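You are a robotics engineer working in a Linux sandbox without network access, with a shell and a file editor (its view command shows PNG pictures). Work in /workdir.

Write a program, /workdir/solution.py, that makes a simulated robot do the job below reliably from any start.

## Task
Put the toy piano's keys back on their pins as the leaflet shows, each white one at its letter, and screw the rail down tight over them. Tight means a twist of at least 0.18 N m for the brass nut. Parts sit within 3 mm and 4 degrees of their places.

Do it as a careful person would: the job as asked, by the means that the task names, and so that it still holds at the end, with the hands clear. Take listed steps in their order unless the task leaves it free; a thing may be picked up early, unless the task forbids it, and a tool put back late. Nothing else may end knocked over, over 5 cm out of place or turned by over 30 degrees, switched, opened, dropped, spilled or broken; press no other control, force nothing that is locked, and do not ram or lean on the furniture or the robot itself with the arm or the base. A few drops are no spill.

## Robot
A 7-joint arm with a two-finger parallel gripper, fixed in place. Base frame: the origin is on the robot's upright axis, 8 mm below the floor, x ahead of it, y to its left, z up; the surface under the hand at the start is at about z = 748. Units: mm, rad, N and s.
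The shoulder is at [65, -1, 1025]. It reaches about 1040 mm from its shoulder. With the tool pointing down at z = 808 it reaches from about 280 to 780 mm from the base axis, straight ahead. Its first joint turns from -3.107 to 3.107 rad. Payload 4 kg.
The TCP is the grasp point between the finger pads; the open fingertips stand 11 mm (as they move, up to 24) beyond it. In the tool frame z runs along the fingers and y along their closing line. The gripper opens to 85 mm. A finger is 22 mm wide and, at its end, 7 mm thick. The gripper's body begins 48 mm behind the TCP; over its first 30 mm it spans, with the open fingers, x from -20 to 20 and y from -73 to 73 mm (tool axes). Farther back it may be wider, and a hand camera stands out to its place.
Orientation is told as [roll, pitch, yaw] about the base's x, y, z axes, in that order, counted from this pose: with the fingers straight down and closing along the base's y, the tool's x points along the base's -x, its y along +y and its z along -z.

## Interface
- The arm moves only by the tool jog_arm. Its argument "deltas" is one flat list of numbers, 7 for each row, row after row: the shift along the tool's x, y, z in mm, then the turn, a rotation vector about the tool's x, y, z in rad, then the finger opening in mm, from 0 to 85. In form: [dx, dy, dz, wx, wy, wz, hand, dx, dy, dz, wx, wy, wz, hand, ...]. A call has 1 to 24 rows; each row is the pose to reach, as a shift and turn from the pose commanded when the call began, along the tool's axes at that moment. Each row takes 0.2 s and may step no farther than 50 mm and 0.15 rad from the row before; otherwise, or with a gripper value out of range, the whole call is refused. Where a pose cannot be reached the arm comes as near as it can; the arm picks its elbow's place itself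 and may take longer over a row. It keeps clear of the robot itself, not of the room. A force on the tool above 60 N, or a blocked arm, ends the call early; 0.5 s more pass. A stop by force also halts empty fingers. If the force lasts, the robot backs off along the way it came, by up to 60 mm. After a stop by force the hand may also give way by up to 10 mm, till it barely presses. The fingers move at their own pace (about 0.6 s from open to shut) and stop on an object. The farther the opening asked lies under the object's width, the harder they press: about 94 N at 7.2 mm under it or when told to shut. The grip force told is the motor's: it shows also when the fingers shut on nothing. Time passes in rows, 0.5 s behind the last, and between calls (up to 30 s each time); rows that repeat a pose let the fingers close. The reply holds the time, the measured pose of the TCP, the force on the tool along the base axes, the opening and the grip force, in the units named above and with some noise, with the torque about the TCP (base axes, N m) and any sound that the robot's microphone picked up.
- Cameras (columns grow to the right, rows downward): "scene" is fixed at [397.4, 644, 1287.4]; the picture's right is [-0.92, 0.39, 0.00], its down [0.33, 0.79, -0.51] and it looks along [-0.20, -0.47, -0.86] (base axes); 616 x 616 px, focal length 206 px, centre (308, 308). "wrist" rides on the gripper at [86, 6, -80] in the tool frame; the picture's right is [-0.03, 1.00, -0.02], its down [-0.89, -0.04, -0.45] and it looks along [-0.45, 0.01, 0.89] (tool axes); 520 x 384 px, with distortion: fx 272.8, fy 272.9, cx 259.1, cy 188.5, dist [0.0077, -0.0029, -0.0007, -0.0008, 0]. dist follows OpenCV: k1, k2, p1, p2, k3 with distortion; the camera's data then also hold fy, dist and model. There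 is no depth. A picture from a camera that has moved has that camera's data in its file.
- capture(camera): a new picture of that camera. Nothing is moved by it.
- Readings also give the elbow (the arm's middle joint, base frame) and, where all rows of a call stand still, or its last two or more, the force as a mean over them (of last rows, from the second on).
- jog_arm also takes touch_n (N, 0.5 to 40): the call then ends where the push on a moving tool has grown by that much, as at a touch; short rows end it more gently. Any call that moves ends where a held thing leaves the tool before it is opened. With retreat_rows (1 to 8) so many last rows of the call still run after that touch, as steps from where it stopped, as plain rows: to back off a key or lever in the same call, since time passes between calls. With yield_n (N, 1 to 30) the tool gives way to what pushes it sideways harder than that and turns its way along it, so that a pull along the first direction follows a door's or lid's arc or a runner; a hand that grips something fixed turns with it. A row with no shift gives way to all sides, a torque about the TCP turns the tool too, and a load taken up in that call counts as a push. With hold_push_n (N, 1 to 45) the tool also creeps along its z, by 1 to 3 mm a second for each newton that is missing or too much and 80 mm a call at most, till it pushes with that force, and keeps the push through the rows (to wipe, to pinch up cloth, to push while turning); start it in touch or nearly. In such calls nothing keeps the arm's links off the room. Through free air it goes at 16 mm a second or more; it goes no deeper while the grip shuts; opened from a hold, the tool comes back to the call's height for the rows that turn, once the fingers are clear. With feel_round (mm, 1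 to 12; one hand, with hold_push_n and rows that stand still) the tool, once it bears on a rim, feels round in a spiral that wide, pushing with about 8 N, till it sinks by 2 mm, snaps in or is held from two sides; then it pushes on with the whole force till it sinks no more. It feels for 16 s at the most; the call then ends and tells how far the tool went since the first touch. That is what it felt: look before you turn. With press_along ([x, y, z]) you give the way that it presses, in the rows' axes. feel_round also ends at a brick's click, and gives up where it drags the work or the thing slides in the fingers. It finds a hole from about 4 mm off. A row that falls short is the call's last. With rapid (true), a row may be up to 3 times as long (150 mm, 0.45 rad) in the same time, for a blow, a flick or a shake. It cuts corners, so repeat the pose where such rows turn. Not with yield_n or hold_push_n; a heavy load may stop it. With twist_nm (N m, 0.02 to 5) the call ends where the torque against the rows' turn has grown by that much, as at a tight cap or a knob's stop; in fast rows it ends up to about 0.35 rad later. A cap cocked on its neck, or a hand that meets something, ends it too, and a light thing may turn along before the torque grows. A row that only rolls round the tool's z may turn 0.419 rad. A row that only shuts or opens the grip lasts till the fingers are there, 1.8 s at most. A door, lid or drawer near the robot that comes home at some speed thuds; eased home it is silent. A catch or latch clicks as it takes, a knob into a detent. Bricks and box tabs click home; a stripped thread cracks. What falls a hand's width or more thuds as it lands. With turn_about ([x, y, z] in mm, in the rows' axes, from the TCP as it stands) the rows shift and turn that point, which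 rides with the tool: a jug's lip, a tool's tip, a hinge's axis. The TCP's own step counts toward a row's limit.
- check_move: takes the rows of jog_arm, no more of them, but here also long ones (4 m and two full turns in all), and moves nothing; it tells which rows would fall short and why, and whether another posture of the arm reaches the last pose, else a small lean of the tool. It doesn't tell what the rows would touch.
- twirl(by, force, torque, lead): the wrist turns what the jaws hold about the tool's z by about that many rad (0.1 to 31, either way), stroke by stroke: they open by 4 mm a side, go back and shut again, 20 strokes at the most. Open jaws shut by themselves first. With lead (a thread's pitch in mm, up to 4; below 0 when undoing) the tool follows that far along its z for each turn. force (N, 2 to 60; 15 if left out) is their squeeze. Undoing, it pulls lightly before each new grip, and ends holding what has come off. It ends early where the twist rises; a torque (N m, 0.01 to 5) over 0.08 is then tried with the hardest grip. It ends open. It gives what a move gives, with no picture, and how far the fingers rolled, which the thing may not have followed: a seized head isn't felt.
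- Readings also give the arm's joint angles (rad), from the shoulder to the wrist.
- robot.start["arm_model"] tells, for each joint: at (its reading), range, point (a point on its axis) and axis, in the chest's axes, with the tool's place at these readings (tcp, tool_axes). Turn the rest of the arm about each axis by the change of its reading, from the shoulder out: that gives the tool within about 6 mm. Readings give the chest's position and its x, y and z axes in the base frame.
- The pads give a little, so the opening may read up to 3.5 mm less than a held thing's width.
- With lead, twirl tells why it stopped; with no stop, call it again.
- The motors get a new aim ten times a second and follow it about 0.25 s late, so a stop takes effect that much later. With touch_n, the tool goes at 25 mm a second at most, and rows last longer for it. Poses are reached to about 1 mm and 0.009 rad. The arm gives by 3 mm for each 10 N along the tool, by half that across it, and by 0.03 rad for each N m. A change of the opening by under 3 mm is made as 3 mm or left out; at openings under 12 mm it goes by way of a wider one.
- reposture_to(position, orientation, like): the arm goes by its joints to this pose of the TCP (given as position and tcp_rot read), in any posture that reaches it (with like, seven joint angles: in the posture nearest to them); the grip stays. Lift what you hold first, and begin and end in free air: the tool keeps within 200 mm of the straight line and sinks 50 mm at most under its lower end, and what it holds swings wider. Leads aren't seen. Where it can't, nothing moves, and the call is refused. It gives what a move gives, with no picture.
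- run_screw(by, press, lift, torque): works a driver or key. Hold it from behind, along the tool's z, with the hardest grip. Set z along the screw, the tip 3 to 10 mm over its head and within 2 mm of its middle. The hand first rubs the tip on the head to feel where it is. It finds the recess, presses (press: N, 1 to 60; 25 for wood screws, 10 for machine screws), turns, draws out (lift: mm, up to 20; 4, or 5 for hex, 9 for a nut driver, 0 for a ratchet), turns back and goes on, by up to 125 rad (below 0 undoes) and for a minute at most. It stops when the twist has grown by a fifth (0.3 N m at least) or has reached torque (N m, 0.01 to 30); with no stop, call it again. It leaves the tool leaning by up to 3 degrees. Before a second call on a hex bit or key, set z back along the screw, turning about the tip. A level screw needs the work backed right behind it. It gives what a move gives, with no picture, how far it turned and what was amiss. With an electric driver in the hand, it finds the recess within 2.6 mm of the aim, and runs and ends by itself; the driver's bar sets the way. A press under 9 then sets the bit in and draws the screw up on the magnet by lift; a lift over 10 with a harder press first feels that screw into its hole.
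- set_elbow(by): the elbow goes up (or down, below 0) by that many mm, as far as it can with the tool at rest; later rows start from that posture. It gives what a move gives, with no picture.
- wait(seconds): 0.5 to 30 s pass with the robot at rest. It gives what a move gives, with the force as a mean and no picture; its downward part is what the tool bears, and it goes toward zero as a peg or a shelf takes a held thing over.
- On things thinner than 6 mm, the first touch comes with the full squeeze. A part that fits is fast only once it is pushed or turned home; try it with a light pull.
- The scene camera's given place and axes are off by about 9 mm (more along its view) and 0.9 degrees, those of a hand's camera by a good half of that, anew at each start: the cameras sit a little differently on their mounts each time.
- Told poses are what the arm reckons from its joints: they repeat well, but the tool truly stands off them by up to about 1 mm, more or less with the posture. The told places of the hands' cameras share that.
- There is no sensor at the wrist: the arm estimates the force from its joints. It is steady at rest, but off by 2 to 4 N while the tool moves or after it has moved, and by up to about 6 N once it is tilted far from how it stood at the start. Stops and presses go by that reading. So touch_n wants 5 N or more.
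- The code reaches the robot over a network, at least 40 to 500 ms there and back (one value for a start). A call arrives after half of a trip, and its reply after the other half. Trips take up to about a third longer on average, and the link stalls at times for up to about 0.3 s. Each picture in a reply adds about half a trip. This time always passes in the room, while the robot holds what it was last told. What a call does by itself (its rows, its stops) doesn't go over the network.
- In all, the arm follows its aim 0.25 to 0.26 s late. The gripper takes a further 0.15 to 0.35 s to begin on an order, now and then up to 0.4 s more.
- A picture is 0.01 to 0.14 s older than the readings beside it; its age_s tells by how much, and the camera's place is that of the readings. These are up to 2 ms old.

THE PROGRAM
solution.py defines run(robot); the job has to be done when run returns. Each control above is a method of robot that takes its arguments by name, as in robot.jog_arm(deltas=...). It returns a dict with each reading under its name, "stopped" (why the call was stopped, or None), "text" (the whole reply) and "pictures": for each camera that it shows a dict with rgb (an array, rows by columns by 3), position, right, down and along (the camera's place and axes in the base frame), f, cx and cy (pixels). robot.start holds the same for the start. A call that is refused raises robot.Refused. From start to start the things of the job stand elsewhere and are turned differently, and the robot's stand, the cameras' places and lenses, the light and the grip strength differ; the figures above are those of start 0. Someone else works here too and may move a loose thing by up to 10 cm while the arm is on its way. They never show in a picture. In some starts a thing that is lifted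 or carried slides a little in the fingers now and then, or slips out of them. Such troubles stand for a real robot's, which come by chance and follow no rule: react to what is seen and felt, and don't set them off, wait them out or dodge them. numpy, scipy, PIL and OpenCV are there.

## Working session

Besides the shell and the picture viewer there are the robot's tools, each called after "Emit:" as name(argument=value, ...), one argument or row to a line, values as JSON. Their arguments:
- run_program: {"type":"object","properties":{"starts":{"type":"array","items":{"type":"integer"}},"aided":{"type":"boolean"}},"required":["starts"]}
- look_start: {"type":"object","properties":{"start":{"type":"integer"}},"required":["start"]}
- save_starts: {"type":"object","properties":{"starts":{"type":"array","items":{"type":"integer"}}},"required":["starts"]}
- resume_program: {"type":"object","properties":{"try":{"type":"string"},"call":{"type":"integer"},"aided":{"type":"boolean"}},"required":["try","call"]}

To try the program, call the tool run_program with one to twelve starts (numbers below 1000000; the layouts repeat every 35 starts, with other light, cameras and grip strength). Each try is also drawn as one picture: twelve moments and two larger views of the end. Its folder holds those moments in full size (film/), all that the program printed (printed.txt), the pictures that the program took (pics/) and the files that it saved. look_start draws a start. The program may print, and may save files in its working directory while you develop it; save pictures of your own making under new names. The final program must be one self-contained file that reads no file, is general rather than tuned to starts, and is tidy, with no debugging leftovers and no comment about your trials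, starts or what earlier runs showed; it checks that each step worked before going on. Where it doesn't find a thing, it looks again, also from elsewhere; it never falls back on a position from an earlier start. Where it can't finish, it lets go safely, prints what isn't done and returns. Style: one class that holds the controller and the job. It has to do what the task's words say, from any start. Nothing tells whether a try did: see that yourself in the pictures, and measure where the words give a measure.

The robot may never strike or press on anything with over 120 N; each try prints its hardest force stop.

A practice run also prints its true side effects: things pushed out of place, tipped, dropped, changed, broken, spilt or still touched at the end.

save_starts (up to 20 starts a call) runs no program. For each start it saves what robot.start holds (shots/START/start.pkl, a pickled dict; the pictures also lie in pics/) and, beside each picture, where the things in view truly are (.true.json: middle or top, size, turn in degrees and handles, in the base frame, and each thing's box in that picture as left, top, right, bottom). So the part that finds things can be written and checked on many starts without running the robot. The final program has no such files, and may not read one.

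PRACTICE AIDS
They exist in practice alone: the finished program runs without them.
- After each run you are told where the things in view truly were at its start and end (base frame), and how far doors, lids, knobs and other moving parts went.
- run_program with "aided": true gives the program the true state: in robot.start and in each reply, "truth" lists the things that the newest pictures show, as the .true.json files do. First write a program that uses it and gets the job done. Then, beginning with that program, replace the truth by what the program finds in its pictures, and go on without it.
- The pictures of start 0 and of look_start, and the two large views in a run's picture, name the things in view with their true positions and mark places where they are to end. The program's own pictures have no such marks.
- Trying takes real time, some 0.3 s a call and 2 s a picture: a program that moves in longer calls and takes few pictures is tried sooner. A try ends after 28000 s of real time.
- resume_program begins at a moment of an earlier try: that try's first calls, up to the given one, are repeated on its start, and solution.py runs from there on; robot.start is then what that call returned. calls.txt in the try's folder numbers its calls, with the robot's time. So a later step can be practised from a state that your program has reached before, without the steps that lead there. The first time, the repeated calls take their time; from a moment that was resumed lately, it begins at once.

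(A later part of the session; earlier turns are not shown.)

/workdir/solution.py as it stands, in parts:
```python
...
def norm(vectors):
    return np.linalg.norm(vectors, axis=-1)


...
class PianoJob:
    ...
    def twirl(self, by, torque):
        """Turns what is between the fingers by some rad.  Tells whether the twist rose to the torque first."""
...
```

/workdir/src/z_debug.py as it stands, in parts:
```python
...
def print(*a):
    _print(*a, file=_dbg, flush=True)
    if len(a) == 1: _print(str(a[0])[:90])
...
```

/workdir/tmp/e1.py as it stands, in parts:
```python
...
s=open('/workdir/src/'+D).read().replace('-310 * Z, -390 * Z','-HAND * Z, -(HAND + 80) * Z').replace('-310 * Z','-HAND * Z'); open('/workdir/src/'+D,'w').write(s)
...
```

View /workdir/tmp/ends12.png

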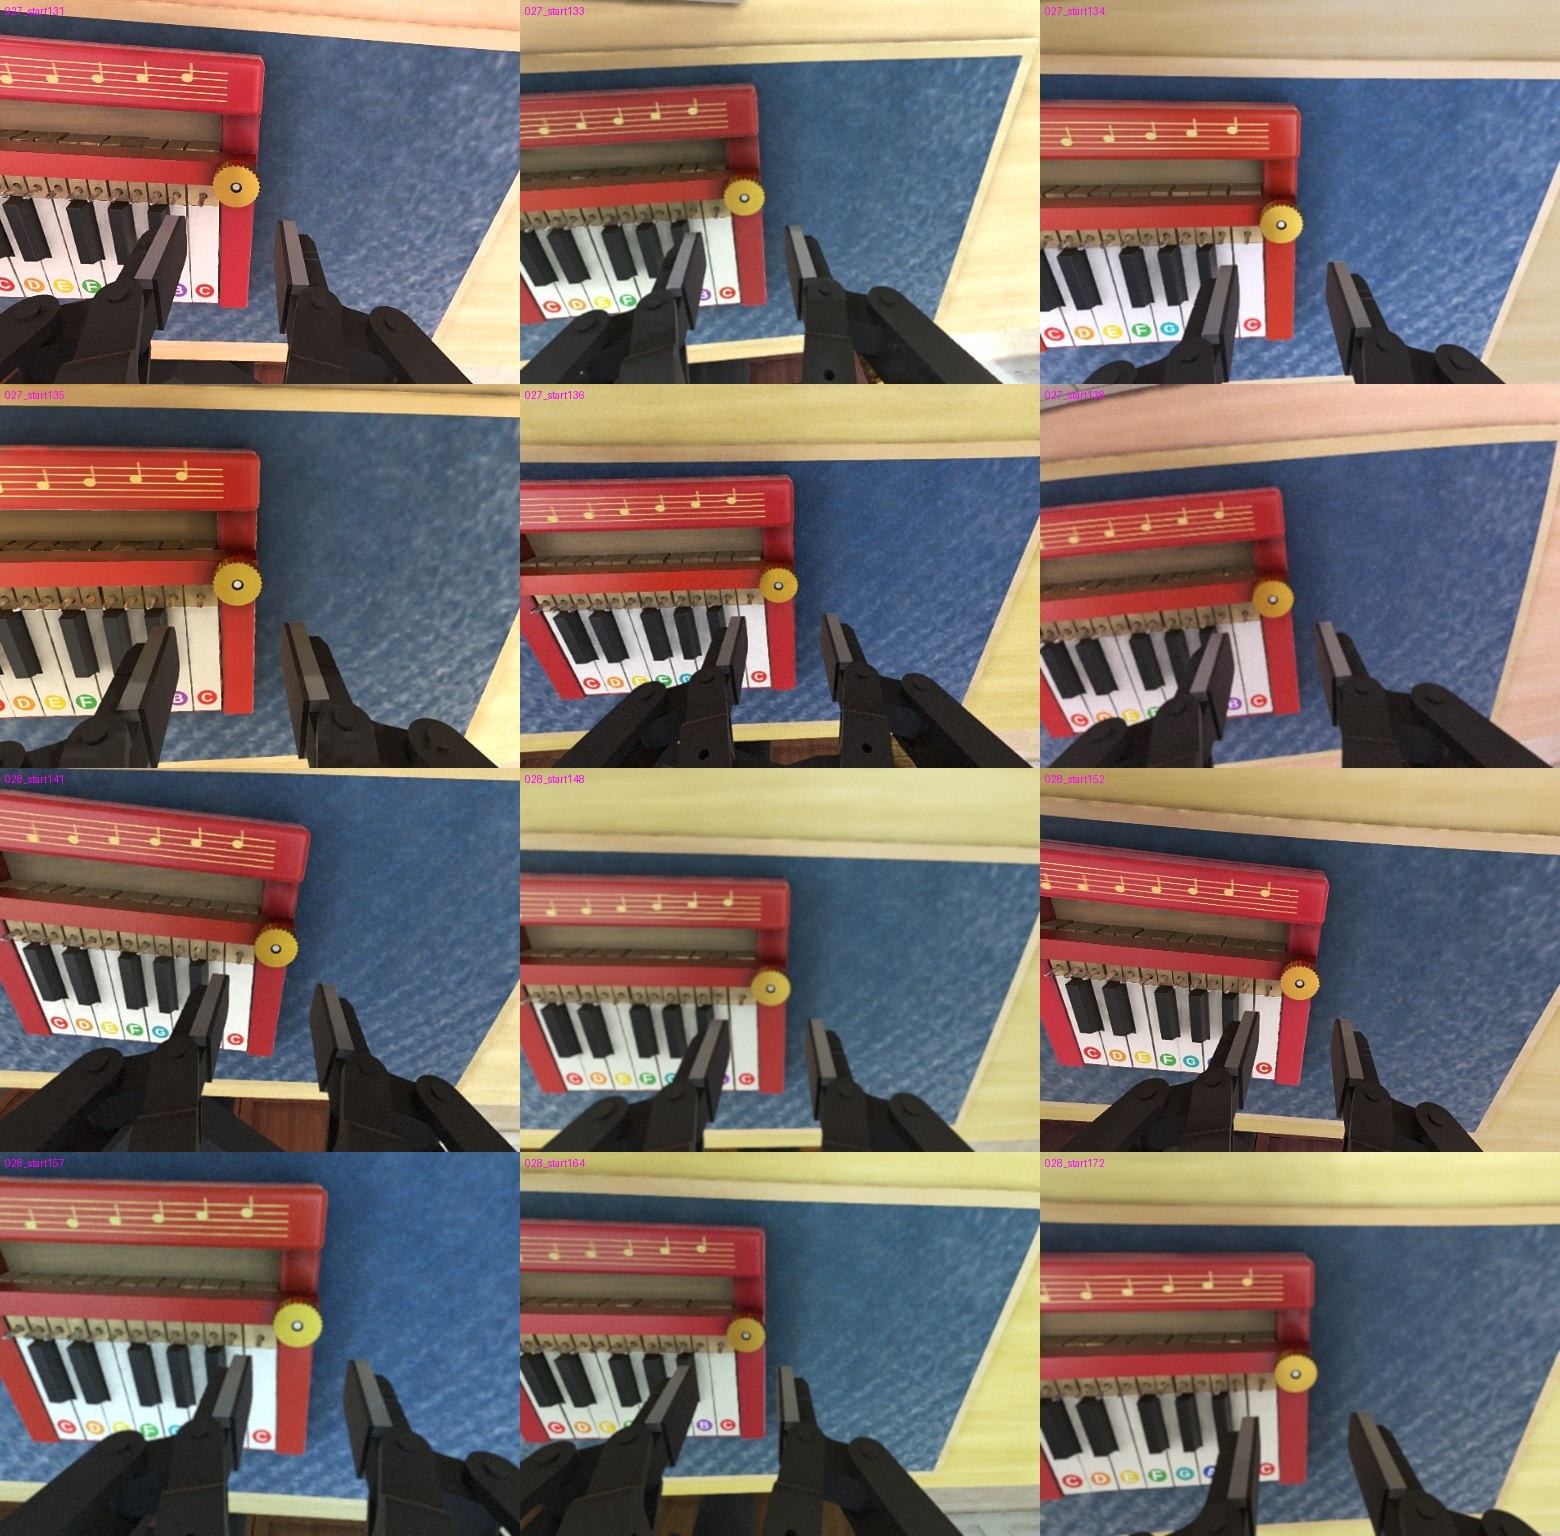

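```bash
cd /workdir && sed -n 1600,1658p solution.py; tail -14 runs/028_start152/calls.txt; tail -14 runs/028_start172/calls.txt
cat > tmp/twist_probe3.py <<'E'
import numpy as np
from scipy.spatial.transform import Rotation as Rot
def run(robot):
    p0 = np.array(robot.start['position'])
    def things():
        return robot.capture(camera='scene')['truth'] + robot.capture(camera='wrist')['truth']
    def axes(r):
        return Rot.from_euler('xyz', r['tcp_rot']).as_matrix() @ np.diag([-1., 1, -1])
    def shift(d, o=40):
        r = robot.wait(seconds=0.5)
        v = axes(r).T @ np.array(d, float)
        n = int(np.ceil(np.linalg.norm(v) / 15)) + 1
        rows = []
        for k in range(1, n + 1):
            rows += [*(v * k / n), 0, 0, 0, o]
        return robot.jog_arm(deltas=[float(x) for x in rows])
    def state(at):
        T = things()
        nut = min((t for t in T if t['name'] == 'brass nut'), key=lambda t: np.linalg.norm(np.array(t['centre']) - at))
        rail = [t for t in T if t['name'] == 'stop rail'][0]
        return nut, rail
    def probe(name, at):
        def yaws():
            nut, rail = state(at)
            return np.array([nut['yaw'] - rail['yaw'], rail['yaw']])
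        y0 = yaws()
        for t in (0.12, 0.18, 0.22, 0.26, 0.3, 0.36, 0.44):
            r = robot.twirl(by=0.5, torque=t, lead=1.0)
            print(name, t, (r['stopped'] or '')[:70], r['fingers rolled'], 'nut, piano turned', ((yaws() - y0 + 180) % 360 - 180).round(1))
    nut, rail = state(p0)
    a = np.array(nut['centre']); b = a.copy(); b[:2] = 2 * np.array(rail['centre'])[:2] - a[:2]
    shift([0, 0, 50]); shift(b - a); shift([0, 0, -50])
    probe('bass', b)
    shift([0, 0, 50]); shift(a - b); shift([0, 0, -50])
    probe('treble', a)
    shift([0, 0, 60])
E
cp tmp/twist_probe3.py solution.py
```

```text
                         [(self.case, self.piano.boxes * self.size)]) for height in (0, 3, 6, 9)]
        pose, share = max(fits, key=lambda fit: fit[1])
        off = inverse(place) @ pose
        return carry(off, shape.boxes[0] * Y * self.size)[:, 2].max(), share * (norm(off[:2, 3]) < 3)

    def feels_home(self, seat):
        """Presses lightly on a part with the shut fingers.  Tells whether its top is as high as it should be."""
        place, top = self.place_of(seat), SHAPES[seat.kind].boxes[:, 1, 2].max()
        heights = []
        for y in {"rail": (-80, 80), "black": (-21, -45), "nut": (0,)}.get(seat.kind, (-19, -85)):
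            goal = grip_pose(carry(place, np.array([0, y, top]) * self.size), self.case[:3, 0], -Z, 0)
            if heights and seat.kind != "rail":
                self.move(raised(goal, 15 + max(0, heights[0])))
            else:
                self.travel(raised(goal, 35), 0.0)
            self.feel(raised(goal, -7))
            heights.append((self.tool - goal)[2, 3])
            self.move(raised(self.aim, 15))
        return np.abs(heights).max() < 2.2

    def twirl(self, by, torque):
        """Turns what is between the fingers by some rad.  Tells whether the twist rose to the torque first."""
        stopped, way = None, float(np.sign(by))
        while not stopped and by * way > 0.1:
            self.read(self.robot.twirl(by=way * min(31, abs(by)), torque=torque, lead=way * THREAD))
            stopped, by = self.reply["stopped"], by - way * max(1.0, abs(self.reply["fingers rolled"]))
        self.aim = self.tool
        return "torque asked" in (stopped or "")

    def run_down(self, seat, back_off):
        """Screws the nut on its stud down, if need be after backing it off.  Tells whether it got tight."""
        width = 2 * NUT_RADIUS * self.size
        hold = grip_pose(4 * Z, X, -Z, width)
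        over = raised(self.place_of(seat) @ hold, 58)
        self.track_case(self.look_from(over, width + 8), [])
        goal = raised(self.place_of(seat) @ hold, np.clip(self.seen_in(seat, self.view)[0], 0, 7))
        self.move(raised(goal, 20), stride=20, rest=1)
        self.feel(goal)
        if back_off:
            self.twirl(-12, FIRM)
        # The firm turn is kept short, as it may take the whole piano along.
        tight = self.twirl(90, TIGHT) and (self.twirl(0.25, FIRM) or self.twirl(0.15, TIGHT))
        self.grip(width + 12)
        self.move(raised(self.aim, 30), stride=15)
        self.track_case(self.look_from(over), [])
        return tight

    def tighten(self, seat):
        """Works on a nut till both its twist and its height show that it is tight on the rail."""
        tight = False
        for _ in range(5):
            tight = self.run_down(seat, back_off=tight)
            if tight and self.feels_home(seat):
                return
        raise Unfinished(f"the {seat.name} doesn't get tight")


def run(robot):
    PianoJob(robot).run()
379 888.1 s capture
380 889.6 s jog_arm
381 891.0 s jog_arm
382 903.8 s twirl
383 915.7 s twirl
384 916.8 s jog_arm
385 918.0 s jog_arm
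386 919.4 s jog_arm
387 919.5 s capture
388 921.3 s jog_arm
389 924.1 s jog_arm
390 925.4 s jog_arm
391 926.4 s jog_arm
392 927.5 s jog_arm
502 893.0 s jog_arm
503 955.8 s twirl
504 1029.0 s twirl
505 1063.7 s twirl
506 1075.3 s twirl
507 1076.8 s jog_arm
508 1077.9 s jog_arm
509 1079.7 s jog_arm
510 1079.7 s capture
511 1080.8 s jog_arm
512 1083.3 s jog_arm
513 1084.5 s jog_arm
514 1085.2 s jog_arm
515 1086.2 s jog_arm
```

Emit:
resume_program(
  try="028_start172",
  call=507,
  aided=true,
)

```text
start 172: the program ran to its end; ended at 1264 s after 62 calls; force stops 0; side effects: none; picture: runs/029_start172/film.png
truly, at the start (base frame, mm): white piano key middle [83.0, 743.0, 766.0], turned -4.0 degrees; black piano key middle [102.0, 531.0, 771.0], turned -42.0 degrees; white piano key middle [138.0, 680.0, 766.0], turned -14.0 degrees; black piano key middle [90.0, 558.0, 771.0], turned 137.0 degrees; white piano key middle [458.0, 444.0, 766.0], turned -30.0 degrees; white piano key middle [191.0, 666.0, 766.0], turned -31.0 degrees; black piano key middle [50.0, 598.0, 771.0], turned 171.0 degrees; white piano key middle [237.0, 646.0, 766.0], turned 136.0 degrees; black piano key middle [360.0, 295.0, 771.0], turned 130.0 degrees; white piano key middle [690.0, 364.0, 757.0], turned -109.0 degrees; black piano key middle [407.0, 292.0, 771.0], turned -59.0 degrees; white piano key middle [504.0, 389.0, 766.0], turned -33.0 degrees; white piano key middle [542.0, 363.0, 766.0], turned 139.0 degrees; stop rail middle [216.0, 369.0, 766.0], turned 150.0 degrees; brass nut middle [524.0, 246.0, 764.0], turned -30.0 degrees; brass nut middle [420.0, 169.0, 764.0], turned 27.0 degrees
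truly, at the end (base frame, mm): white piano key middle [250.0, 546.0, 783.0], turned -40.0 degrees; black piano key middle [360.0, 482.0, 788.0], turned -40.0 degrees; white piano key middle [267.0, 532.0, 783.0], turned -40.0 degrees; black piano key middle [341.0, 498.0, 788.0], turned -41.0 degrees; white piano key middle [284.0, 518.0, 783.0], turned -40.0 degrees; white piano key middle [301.0, 503.0, 783.0], turned -40.0 degrees; black piano key middle [271.0, 557.0, 788.0], turned -41.0 degrees; white piano key middle [318.0, 489.0, 783.0], turned -40.0 degrees; black piano key middle [291.0, 540.0, 788.0], turned -40.0 degrees; white piano key middle [335.0, 475.0, 783.0], turned -41.0 degrees; black piano key middle [321.0, 515.0, 788.0], turned -40.0 degrees; white piano key middle [352.0, 461.0, 783.0], turned -40.0 degrees; white piano key middle [370.0, 446.0, 783.0], turned -40.0 degrees; stop rail middle [347.0, 542.0, 801.0], turned 140.0 degrees; brass nut middle [269.0, 605.0, 816.0], turned 122.0 degrees; brass nut middle [424.0, 476.0, 816.0], turned 179.0 degrees
bass 0.12 the twist at the wrist rose to the torque asked for 0.017 nut, piano turned [7. 0.]
bass 0.18 the twist at the wrist rose to the torque asked for 0.0 nut, piano turned [6. 0.]
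bass 0.22 the twist at the wrist rose to the torque asked for 0.017 nut, piano turned [5. 0.]
bass 0.26 the twist at the wrist rose to the torque asked for 0.0 nut, piano turned [4. 0.]
bass 0.3 the twist at the wrist rose to the torque asked for 0.017 nut, piano turned [1. 0.]
bass 0.36 the twist at the wrist rose to the torque asked for 0.0 nut, piano turned [-1.  0.]
bass 0.44 the twist at the wrist rose to the torque asked for 0.017 nut, piano turned [-2.  0.]
treble 0.12 the twist at the wrist rose to the torque asked for 0.017 nut, piano turned [-17.  -1.]
treble 0.18 the twist at the wrist rose to the torque asked for 0.0 nut, piano turned [-18.  -1.]
treble 0.22 the twist at the wrist rose to the torque asked for 0.0 nut, piano turned [-18.  -1.]
treble 0.26 the twist at the wrist rose to the torque asked for 0.017 nut, piano turned [-20.  -1.]
treble 0.3 the twist at the wrist rose to the torque asked for 0.017 nut, piano turned [-22.  -1.]
treble 0.36 the twist at the wrist rose to the torque asked for 0.017 nut, piano turned [-23.  -1.]
treble 0.44 the twist at the wrist rose to the torque asked for 0.017 nut, piano turned [-25.  -1.]
```

Emit:
resume_program(
  try="028_start152",
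  call=384,
  aided=true,
)

```text
start 152: the program ran to its end; ended at 1113 s after 62 calls; force stops 0; side effects: none; picture: runs/030_start152/film.png
truly, at the start (base frame, mm): white piano key middle [543.0, 268.0, 755.0], turned -43.0 degrees; black piano key middle [159.0, 369.0, 761.0], turned -74.0 degrees; white piano key middle [158.0, 593.0, 755.0], turned -42.0 degrees; black piano key middle [135.0, 400.0, 761.0], turned -55.0 degrees; white piano key middle [271.0, 477.0, 755.0], turned 144.0 degrees; white piano key middle [247.0, 545.0, 755.0], turned 125.0 degrees; black piano key middle [78.0, 453.0, 761.0], turned -87.0 degrees; white piano key middle [606.0, 196.0, 755.0], turned 147.0 degrees; black piano key middle [415.0, 157.0, 761.0], turned 144.0 degrees; white piano key middle [681.0, 92.0, 746.0], turned -27.0 degrees; black piano key middle [468.0, 97.0, 761.0], turned 113.0 degrees; white piano key middle [186.0, 568.0, 755.0], turned 143.0 degrees; white piano key middle [574.0, 237.0, 755.0], turned -46.0 degrees; stop rail middle [261.0, 241.0, 755.0], turned 138.0 degrees; brass nut middle [600.0, 6.0, 745.0], turned 128.0 degrees; brass nut middle [517.0, 84.0, 754.0], turned 117.0 degrees
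truly, at the end (base frame, mm): white piano key middle [321.0, 421.0, 773.0], turned -53.0 degrees; black piano key middle [360.0, 405.0, 778.0], turned -53.0 degrees; white piano key middle [334.0, 403.0, 773.0], turned -53.0 degrees; black piano key middle [384.0, 373.0, 778.0], turned -53.0 degrees; white piano key middle [348.0, 385.0, 773.0], turned -53.0 degrees; white piano key middle [362.0, 366.0, 773.0], turned -53.0 degrees; black piano key middle [343.0, 427.0, 778.0], turned -53.0 degrees; white piano key middle [376.0, 349.0, 773.0], turned -53.0 degrees; black piano key middle [400.0, 352.0, 778.0], turned -54.0 degrees; white piano key middle [390.0, 330.0, 773.0], turned -53.0 degrees; black piano key middle [416.0, 331.0, 778.0], turned -53.0 degrees; white piano key middle [403.0, 312.0, 773.0], turned -52.0 degrees; white piano key middle [417.0, 294.0, 773.0], turned -53.0 degrees; stop rail middle [416.0, 394.0, 791.0], turned 128.0 degrees; brass nut middle [354.0, 476.0, 807.0], turned 53.0 degrees; brass nut middle [479.0, 311.0, 807.0], turned 21.0 degrees
bass 0.12 the twist at the wrist rose to the torque asked for 0.017 nut, piano turned [-8.  0.]
bass 0.18 the twist at the wrist rose to the torque asked for 0.0 nut, piano turned [-10.   0.]
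bass 0.22 the twist at the wrist rose to the torque asked for 0.017 nut, piano turned [-12.   0.]
bass 0.26 the twist at the wrist rose to the torque asked for 0.0 nut, piano turned [-13.   0.]
bass 0.3 the twist at the wrist rose to the torque asked for 0.0 nut, piano turned [-13.   0.]
bass 0.36 the twist at the wrist rose to the torque asked for 0.0 nut, piano turned [-15.   0.]
bass 0.44 the twist at the wrist rose to the torque asked for 0.0 nut, piano turned [-17.   0.]
treble 0.12 the twist at the wrist rose to the torque asked for 0.0 nut, piano turned [-3. -1.]
treble 0.18 the twist at the wrist rose to the torque asked for 0.0 nut, piano turned [-8. -2.]
treble 0.22 the twist at the wrist rose to the torque asked for 0.0 nut, piano turned [-9. -2.]
treble 0.26 the twist at the wrist rose to the torque asked for 0.017 nut, piano turned [-8. -5.]
treble 0.3 the twist at the wrist rose to the torque asked for 0.017 nut, piano turned [-8. -6.]
treble 0.36 the twist at the wrist rose to the torque asked for 0.0 nut, piano turned [-7. -9.]
treble 0.44 the twist at the wrist rose to the torque asked for 0.0 nut, piano turned [-8. -9.]
```

```bash
cd /workdir && cp tmp/final_v2.py solution.py && for f in $(grep -l "undo" runs/*/printed.txt) $(grep -l "twist 0\|twist -0" runs/*/printed.txt); do echo $f; cat $f | cut -c1-200; done
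```

```text
runs/024_start105/printed.txt
0.02 36 0.08 | 0.07 [0.07, 0.07, 0.07, 0.08] | 0.08 0.08 q7 -1.21 -1.225 -1.225 [0. 0.]
0.02 36 0.08 | 0.13 [0.13, 0.13, 0.13, 0.12] | 0.13 0.13 q7 -1.225 -1.241 -1.239 [0. 0.]
0.02 0 0.3 | 0.34 [0.28, 0.22, 0.17, 0.32] | -0.07 -0.07 q7 -1.237 -1.248 -1.255 [-1.  0.]
undo None -2.007 [105.   0.]
0.05 the twist at the wrist rose to the torque asked for 1.222 [18.  0.] 
0.1 the twist at the wrist rose to the torque asked for 0.017 [16.  0.] 
0.15 the twist at the wrist rose to the torque asked for 0.017 [11.  0.] 
0.2 the twist at the wrist rose to the torque asked for 0.122 [2. 0.] 
0.25 the twist at the wrist rose to the torque asked for 0.0 [2. 0.] 
0.3 the twist at the wrist rose to the torque asked for 0.017 [1. 0.] 
0.3 the twist at the wrist rose to the torque asked for 0.0 [0. 0.] 
0.4 the twist at the wrist rose to the torque asked for 0.14 [-10.   0.] 
0.5 the twist at the wrist rose to the torque asked for 0.017 [-12.  -1.] 
0.6 the twist at the wrist rose to the torque asked for 0.017 [-13.  -4.] 
0.8  0.593 [-16. -32.] 
1.0  0.593 [-17. -65.] 
runs/023_start105/printed.txt
0.02 twist 0.17 nut, piano turned [-1.  0.] None 
0.02 twist 0.22 nut, piano turned [-2.  0.] None 
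0.03 twist 0.27 nut, piano turned [-3.  0.] None 
0.04 twist 0.15 nut, piano turned [-6.  0.] None 
0.05 twist 0.22 nut, piano turned [-8.  0.] None 
0.07 twist 0.25 nut, piano turned [-11.  -1.] None 
0.1 twist 0.18 nut, piano turned [-14.  -3.] None 
0.1 twist 0.19 nut, piano turned [-15.  -7.] None 
0.15 twist 0.36 nut, piano turned [-15. -15.] None 
```

```bash
cd /workdir
cat > tmp/probe_lib.py <<'E'
import numpy as np
from scipy.spatial.transform import Rotation as Rot
class P:
    def __init__(s, robot):
        s.robot = robot
        s.p0 = np.array(robot.start['position'])
        nut, rail = s.state(s.p0)
        s.a = np.array(nut['centre']); s.b = s.a.copy(); s.b[:2] = 2 * np.array(rail['centre'])[:2] - s.a[:2]
        s.at = s.a
        s.zero()
    def axes(s, r):
        return Rot.from_euler('xyz', r['tcp_rot']).as_matrix() @ np.diag([-1., 1, -1])
    def shift(s, d, o=40):
        r = s.robot.wait(seconds=0.5)
        v = s.axes(r).T @ np.array(d, float)
        n = int(np.ceil(np.linalg.norm(v) / 15)) + 1
        rows = []
        for k in range(1, n + 1):
            rows += [*(v * k / n), 0, 0, 0, o]
        return s.robot.jog_arm(deltas=[float(x) for x in rows])
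    def go(s, to):
        s.shift([0, 0, 50]); s.shift(to - s.at); s.shift([0, 0, -50]); s.at = to; s.zero()
    def state(s, at):
        T = s.robot.capture(camera='wrist')['truth']
        nuts = [t for t in T if t['name'] == 'brass nut' and np.linalg.norm(np.array(t['centre']) - at) < 60]
        if not nuts or not [t for t in T if t['name'] == 'stop rail']:
            T = T + s.robot.capture(camera='scene')['truth']
        nut = min((t for t in T if t['name'] == 'brass nut'), key=lambda t: np.linalg.norm(np.array(t['centre']) - at))
        return nut, [t for t in T if t['name'] == 'stop rail'][0]
    def yaws(s):
        nut, rail = s.state(s.at)
        return np.array([nut['yaw'] - rail['yaw'], rail['yaw']])
    def zero(s):
        s.y0 = s.yaws()
    def rel(s):
        return ((s.yaws() - s.y0 + 180) % 360 - 180).round(1)
    def curve(s, name):
        R = s.robot
        R.twirl(by=-1.1, torque=1.0, lead=-1.0)
        R.jog_arm(deltas=[0, 0, 0, 0, 0, -0.4, 38])
        r = R.jog_arm(deltas=[0, 0, 0, 0, 0, 0, 0] * 4)
        first = s.rel(); out = []
        n = 0
        for n in range(1, 50):
            r = R.jog_arm(deltas=[0, 0, 0, 0, 0, 0.052, 0])
            y = s.rel()
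            out.append('%d:%.2f' % (y[0], r['wrist_torque'][2]) + ('' if y[1] == first[1] else '(%d)' % (y[1] - first[1])))
            if abs(y[1] - first[1]) >= 3: break
        print(name, 'curve', ' '.join(out))
        r = R.jog_arm(deltas=[0, 0, 0, 0, 0, 0, 38] * 3)
        print('  open', r['wrist_torque'][2], s.rel())
        back = 0.4 - n * 0.052
        R.jog_arm(deltas=[x for k in range(1, 9) for x in (0, 0, 0, 0, 0, back * k / 8, 38)])
    def tw(s, by, t):
        r = s.robot.twirl(by=by, torque=t, lead=float(np.sign(by)))
        y = s.rel()
        s.log.append('%s%.2f[%.2f] %d(%d)' % ('T' if 'torque asked' in (r['stopped'] or '') else ('?' if r['stopped'] else '-'), t, r['fingers rolled'], *y))
        return 'torque asked' in (r['stopped'] or '')
E
cat > tmp/twist_probe4.py <<'E'
def run(robot):
    p = P(robot)
    print(p.state(p.at)[0])
    p.curve('treble')
    for k in range(6):
        p.log = []
        p.tw(-1.3 - 0.23 * k, 1.0)
        p.tw(10, 0.22) and (p.tw(0.25, 0.34) or p.tw(0.15, 0.22))
        print(' | '.join(p.log))
    nut, rail = p.state(p.at)
    p.at = np.array(nut['centre']); b = p.at.copy(); b[:2] = 2 * np.array(rail['centre'])[:2] - p.at[:2]
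    p.go(b)
    p.curve('bass')
    p.shift([0, 0, 60])
E
cat tmp/probe_lib.py tmp/twist_probe4.py > solution.py
```

```text
(no output)
```

Emit:
resume_program(
  try="028_start152",
  call=384,
  aided=true,
)

```text
start 152: the program ran to its end; ended at 1305 s after 195 calls; force stops 0; side effects: none; picture: runs/031_start152/film.png
truly, at the start (base frame, mm): white piano key middle [543.0, 268.0, 755.0], turned -43.0 degrees; black piano key middle [159.0, 369.0, 761.0], turned -74.0 degrees; white piano key middle [158.0, 593.0, 755.0], turned -42.0 degrees; black piano key middle [135.0, 400.0, 761.0], turned -55.0 degrees; white piano key middle [271.0, 477.0, 755.0], turned 144.0 degrees; white piano key middle [247.0, 545.0, 755.0], turned 125.0 degrees; black piano key middle [78.0, 453.0, 761.0], turned -87.0 degrees; white piano key middle [606.0, 196.0, 755.0], turned 147.0 degrees; black piano key middle [415.0, 157.0, 761.0], turned 144.0 degrees; white piano key middle [681.0, 92.0, 746.0], turned -27.0 degrees; black piano key middle [468.0, 97.0, 761.0], turned 113.0 degrees; white piano key middle [186.0, 568.0, 755.0], turned 143.0 degrees; white piano key middle [574.0, 237.0, 755.0], turned -46.0 degrees; stop rail middle [261.0, 241.0, 755.0], turned 138.0 degrees; brass nut middle [600.0, 6.0, 745.0], turned 128.0 degrees; brass nut middle [517.0, 84.0, 754.0], turned 117.0 degrees
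truly, at the end (base frame, mm): white piano key middle [290.0, 298.0, 773.0], turned -20.0 degrees; black piano key middle [332.0, 305.0, 778.0], turned -21.0 degrees; white piano key middle [311.0, 290.0, 773.0], turned -20.0 degrees; black piano key middle [369.0, 292.0, 778.0], turned -20.0 degrees; white piano key middle [332.0, 282.0, 773.0], turned -20.0 degrees; white piano key middle [354.0, 273.0, 773.0], turned -20.0 degrees; black piano key middle [306.0, 315.0, 778.0], turned -21.0 degrees; white piano key middle [375.0, 266.0, 773.0], turned -20.0 degrees; black piano key middle [394.0, 282.0, 778.0], turned -21.0 degrees; white piano key middle [397.0, 258.0, 773.0], turned -21.0 degrees; black piano key middle [418.0, 273.0, 778.0], turned -21.0 degrees; white piano key middle [418.0, 250.0, 773.0], turned -20.0 degrees; white piano key middle [439.0, 242.0, 773.0], turned -21.0 degrees; stop rail middle [385.0, 326.0, 791.0], turned 160.0 degrees; brass nut middle [289.0, 362.0, 807.0], turned 89.0 degrees; brass nut middle [482.0, 290.0, 807.0], turned 88.0 degrees
{'name': 'brass nut', 'centre': [485.0, 315.0, 807.0], 'size': [25.0, 24.0, 14.0], 'yaw': 39.0, 'tilt': 0, 'foot_top_z': [800.0, 814.0]}
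treble curve 57:-0.20 54:-0.03 51:-0.17 49:-0.02(-1) 46:-0.01(-1) 43:0.03(-1) 40:-0.12(-1) 37:-0.30(-1) 35:-0.15(-1) 32:0.27(-1) 29:0.11(-1) 26:0.50(-1) 23:0.19(-1) 21:0.47(-1) 18:0.52(-1) 15:0.15(-1) 13:0.27(-1) 11:0.24(-1) 8:-0.01(-1) 6:0.41(-1) 4:0.82(-1) 2:0.83(-1) 0:1.00(-1) -1:0.77(-1) -1:0.67(-1) -2:0.58(-1) -2:0.35(-1) -3:0.35(-1) -3:0.42(-1) -3:0.78(-1) -4:1.04(-1) -6:0.71(-2) -8:0.89(-2) -10:0.97(-2) -11:0.65(-3)
  open -0.37 [-11.  -2.]
-1.00[-1.29] 31(30) | T0.22[0.00] 31(29) | T0.34[0.00] 29(29)
-1.00[-1.54] 117(29) | T0.22[1.24] 39(28) | T0.34[0.02] 30(28)
-1.00[-1.75] 130(28) | T0.22[1.26] 40(27) | T0.34[0.02] 31(27)
-1.00[-1.99] 145(27) | T0.22[1.69] 40(26) | T0.34[0.02] 39(26)
-1.00[-2.22] 167(25) | T0.22[2.13] 40(25) | -0.34[0.24] 23(25) | T0.22[0.00] 20(26)
-1.00[-2.44] 161(26) | T0.22[2.13] 40(25) | T0.34[0.02] 26(25)
bass curve 59:-0.11 55:-0.11 52:-0.01 50:-0.07 46:-0.26 43:-0.10 41:-0.21 38:-0.09 35:-0.03 32:-0.03 29:-0.17 26:-0.10 24:-0.06 22:0.13 19:0.36 17:0.32 14:0.30 12:0.20 11:0.38 9:0.19 7:0.17 4:0.48 2:0.43 0:0.61 -3:0.23 -4:0.37(-1) -7:0.58(-1) -9:0.37(-1) -12:0.74(-1) -12:0.46(-3)
  open -0.21 [-13.  -2.]
```

Emit:
resume_program(
  try="028_start172",
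  call=507,
  aided=true,
)

```text
start 172: the program ran to its end; ended at 1456 s after 253 calls; force stops 0; side effects: none; picture: runs/032_start172/film.png
truly, at the start (base frame, mm): white piano key middle [83.0, 743.0, 766.0], turned -4.0 degrees; black piano key middle [102.0, 531.0, 771.0], turned -42.0 degrees; white piano key middle [138.0, 680.0, 766.0], turned -14.0 degrees; black piano key middle [90.0, 558.0, 771.0], turned 137.0 degrees; white piano key middle [458.0, 444.0, 766.0], turned -30.0 degrees; white piano key middle [191.0, 666.0, 766.0], turned -31.0 degrees; black piano key middle [50.0, 598.0, 771.0], turned 171.0 degrees; white piano key middle [237.0, 646.0, 766.0], turned 136.0 degrees; black piano key middle [360.0, 295.0, 771.0], turned 130.0 degrees; white piano key middle [690.0, 364.0, 757.0], turned -109.0 degrees; black piano key middle [407.0, 292.0, 771.0], turned -59.0 degrees; white piano key middle [504.0, 389.0, 766.0], turned -33.0 degrees; white piano key middle [542.0, 363.0, 766.0], turned 139.0 degrees; stop rail middle [216.0, 369.0, 766.0], turned 150.0 degrees; brass nut middle [524.0, 246.0, 764.0], turned -30.0 degrees; brass nut middle [420.0, 169.0, 764.0], turned 27.0 degrees
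truly, at the end (base frame, mm): white piano key middle [252.0, 555.0, 783.0], turned -43.0 degrees; black piano key middle [359.0, 486.0, 788.0], turned -43.0 degrees; white piano key middle [268.0, 540.0, 783.0], turned -43.0 degrees; black piano key middle [340.0, 503.0, 788.0], turned -44.0 degrees; white piano key middle [285.0, 525.0, 783.0], turned -43.0 degrees; white piano key middle [301.0, 510.0, 783.0], turned -43.0 degrees; black piano key middle [273.0, 565.0, 788.0], turned -44.0 degrees; white piano key middle [317.0, 495.0, 783.0], turned -43.0 degrees; black piano key middle [292.0, 546.0, 788.0], turned -43.0 degrees; white piano key middle [334.0, 480.0, 783.0], turned -44.0 degrees; black piano key middle [322.0, 520.0, 788.0], turned -43.0 degrees; white piano key middle [350.0, 465.0, 783.0], turned -43.0 degrees; white piano key middle [366.0, 449.0, 783.0], turned -43.0 degrees; stop rail middle [349.0, 546.0, 801.0], turned 137.0 degrees; brass nut middle [275.0, 613.0, 816.0], turned 90.0 degrees; brass nut middle [423.0, 476.0, 816.0], turned -163.0 degrees
{'name': 'brass nut', 'centre': [425.0, 478.0, 816.0], 'size': [25.0, 23.0, 14.0], 'yaw': -155.0, 'tilt': 0, 'foot_top_z': [809.0, 823.0]}
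treble curve 60:0.02 57:0.04 54:0.04 51:0.04 48:0.03 45:0.02 42:0.01 39:0.12 36:0.10 33:0.08 30:0.08 27:0.01 24:0.06 21:0.03 18:0.08 15:0.12 12:0.18 9:0.23 6:0.25 3:0.43 0:0.22 -3:0.53 -6:0.33 -8:0.62 -11:0.69 -14:0.62 -16:0.75 -19:0.54 -21:0.71 -21:0.75(-1) -22:0.67(-1) -22:0.55(-1) -22:0.50(-1) -22:0.38(-1) -22:0.17(-1) -22:0.24(-1) -22:0.57(-1) -23:0.78(-1) -25:0.88(-1) -28:0.91(-1) -30:0.94(-1) -33:0.94(-1) -35:1.11(-1) -37:1.03(-1) -39:0.65(-3)
  open 0.22 [-39.  -3.]
T1.00[-0.28] -23(-3) | T0.22[0.00] -26(-3) | T0.34[0.00] -29(-3)
-1.00[-1.54] 58(-3) | T0.22[0.73] 2(-3) | T0.34[0.02] -9(-4)
-1.00[-1.76] 91(-4) | T0.22[1.26] 5(-4) | T0.34[0.02] -5(-4)
-1.00[-1.99] 109(-4) | T0.22[1.81] -3(-4) | T0.34[0.02] -8(-4)
-1.00[-2.22] 119(-4) | T0.22[1.69] -4(-4) | -0.34[0.24] -15(-4) | T0.22[0.00] -13(-4)
-1.00[-2.44] 128(-4) | T0.22[2.13] 1(-4) | T0.34[0.02] -4(-4)
bass curve 62:0.06 59:0.14 56:0.09 53:0.13 50:0.15 46:0.11 44:0.06 41:0.08 38:0.11 35:0.08 32:0.12 29:0.14 26:0.13 23:0.17 19:0.27 17:0.43 14:0.44 11:0.33 8:0.40 5:0.48 2:0.49 0:0.64 -3:0.56 -6:0.55 -8:0.64 -11:0.79 -13:0.82 -13:0.69 -14:0.65 -14:0.54 -14:0.40 -14:0.26 -14:0.17 -14:0.13 -14:0.41 -14:0.70 -16:0.77 -19:0.95 -21:0.97 -24:0.99 -26:0.97 -29:1.10 -29:0.98 -30:0.90 -31:0.78 -31:0.69 -31:0.61 -32:0.47 -32:0.35
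  open 0.07 [-32.   0.]
```

```bash
cd /workdir && cp tmp/final_v2.py solution.py
```

```text
(no output)
```

```bash
cd /workdir && python3 - <<'E'
import glob
for d in sorted(glob.glob('runs/027_start*')+glob.glob('runs/028_start*')):
    L=[l.split() for l in open(d+'/calls.txt') if l[0].isdigit()]
    out=[];prev=None
    for a,b in zip(L,L[1:]):
        if b[3]=='twirl': out.append('%d'%(float(b[1])-float(a[1])))
        elif a[3]=='twirl': out.append('|@'+a[0])
    print(d,' '.join(out))
E
cat build.sh; ls src; cat src/exp8.py; cat src/z_debug.py
```

```text
runs/027_start131 63 73 53 12 |@345 63 72 53 12 |@380
runs/027_start133 63 72 78 6 5 |@382 11 5 11 |@393 15 11 |@403 63 59 72 26 11 |@438
runs/027_start134 62 73 38 12 |@358 63 61 50 11 |@391
runs/027_start135 62 72 66 11 |@396 62 73 64 11 |@440
runs/027_start136 64 59 39 6 11 |@405 12 11 |@415 64 73 25 11 |@466
runs/027_start138 62 72 50 11 |@391 63 60 65 5 11 |@425
runs/028_start141 63 60 65 13 12 |@357 64 60 66 5 11 |@397
runs/028_start148 62 72 54 12 |@407 63 72 54 11 |@441
runs/028_start152 64 59 38 11 11 |@337 63 61 38 5 12 |@373 12 11 |@383
runs/028_start157 64 60 27 12 |@382 63 59 25 11 |@417
runs/028_start164 63 73 50 5 11 |@484 62 72 49 11 |@519
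runs/028_start172 62 72 37 11 |@468 62 73 34 11 |@506
#!/bin/bash
# usage: build.sh [exp file] | final
cd /workdir
if [ "$1" = final ]; then cat src/[a-e]_*.py | grep -v '#DBG$' > solution.py; else cat src/[a-e]_*.py src/z_debug.py $1 > solution.py; fi
python3 -m py_compile solution.py && wc -l solution.py
a_geom.py
b_vision.py
c_parts.py
d_ctrl.py
exp1.py
exp10.py
exp11.py
exp12.py
exp13.py
exp2.py
exp3.py
exp4.py
exp5.py
exp6.py
exp7.py
exp8.py
exp9.py
z_debug.py
def experiment(job):
    n = [0]; old = job.snap
    def snap():
        n[0] += 1
        if n[0] > 240: raise Unfinished('too many pictures')
        return old()
    job.snap = snap
    job.run()

import pickle, time, traceback
np.set_printoptions(precision=2, suppress=True, linewidth=200)
def show(p): return np.r_[p[:3, 3], np.degrees(turn_of(p))].round(1)
def experiment(job): job.run()
_print, _dbg = print, open('dbg.txt', 'w')
def print(*a):
    _print(*a, file=_dbg, flush=True)
    if len(a) == 1: _print(str(a[0])[:90])
class Spy:
    def __init__(s, robot):
        s._r = robot; s.start = robot.start; s.Refused = robot.Refused; s.log = []; s.last = robot.start; s.txt = open('replies.txt', 'w'); s.n = 0
    def __getattr__(s, name):
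        f = getattr(s._r, name)
        def call(**kw):
            r = f(**kw)
            if name == 'capture':
                p = dict(r['pictures'][kw['camera']])
                p['png'] = cv2.imencode('.png', p.pop('rgb'))[1]
                s.log.append(dict(cam=kw['camera'], pic=p, truth=r.get('truth'), opening=s.last['opening'], clock=s.last['clock'],
                                  tag='/'.join(x.name for x in traceback.extract_stack()[-7:-2]),
                                  state={k: getattr(getattr(s, '__dict__').get('job'), k, None) for k in ('mount', 'case', 'size', 'bracket', 'board')}))
            elif 'position' in r: s.last = r
            s.n += 1
            where = '/'.join(x.name for x in traceback.extract_stack()[-6:-1])
            if name == 'capture': s.txt.write(f"{s.n} PIC {len(s.log) - 1} {where}\n")
            else:
                kw = {k: (len(v) // 7, np.round(v[-7:], 2).tolist()) if k == 'deltas' else v for k, v in kw.items()}
                s.txt.write(f"{s.n} {name} {where} {kw} -> " + ' '.join(f"{k}={v}" for k, v in r.items() if k not in ('text', 'truth', 'pictures', 'chest position', 'chest axes')) + (' TEXT ' + r['text'][r['text'].find('chest axes') + 60:][:700].replace('\n', ' | ') if name != 'jog_arm' or 'hold_push_n' in kw else '') + '\n')
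            s.txt.flush()
            return r
        return call
def run(robot):
    spy = Spy(robot); t0 = time.time()
    job = spy.job = PianoJob(spy)
    try:
        experiment(job)
    finally:
        pickle.dump(spy.log, open('log.pkl', 'wb'))
        _print('real', round(time.time() - t0), 'cpu', round(time.process_time()), 'pics', len(spy.log))
```

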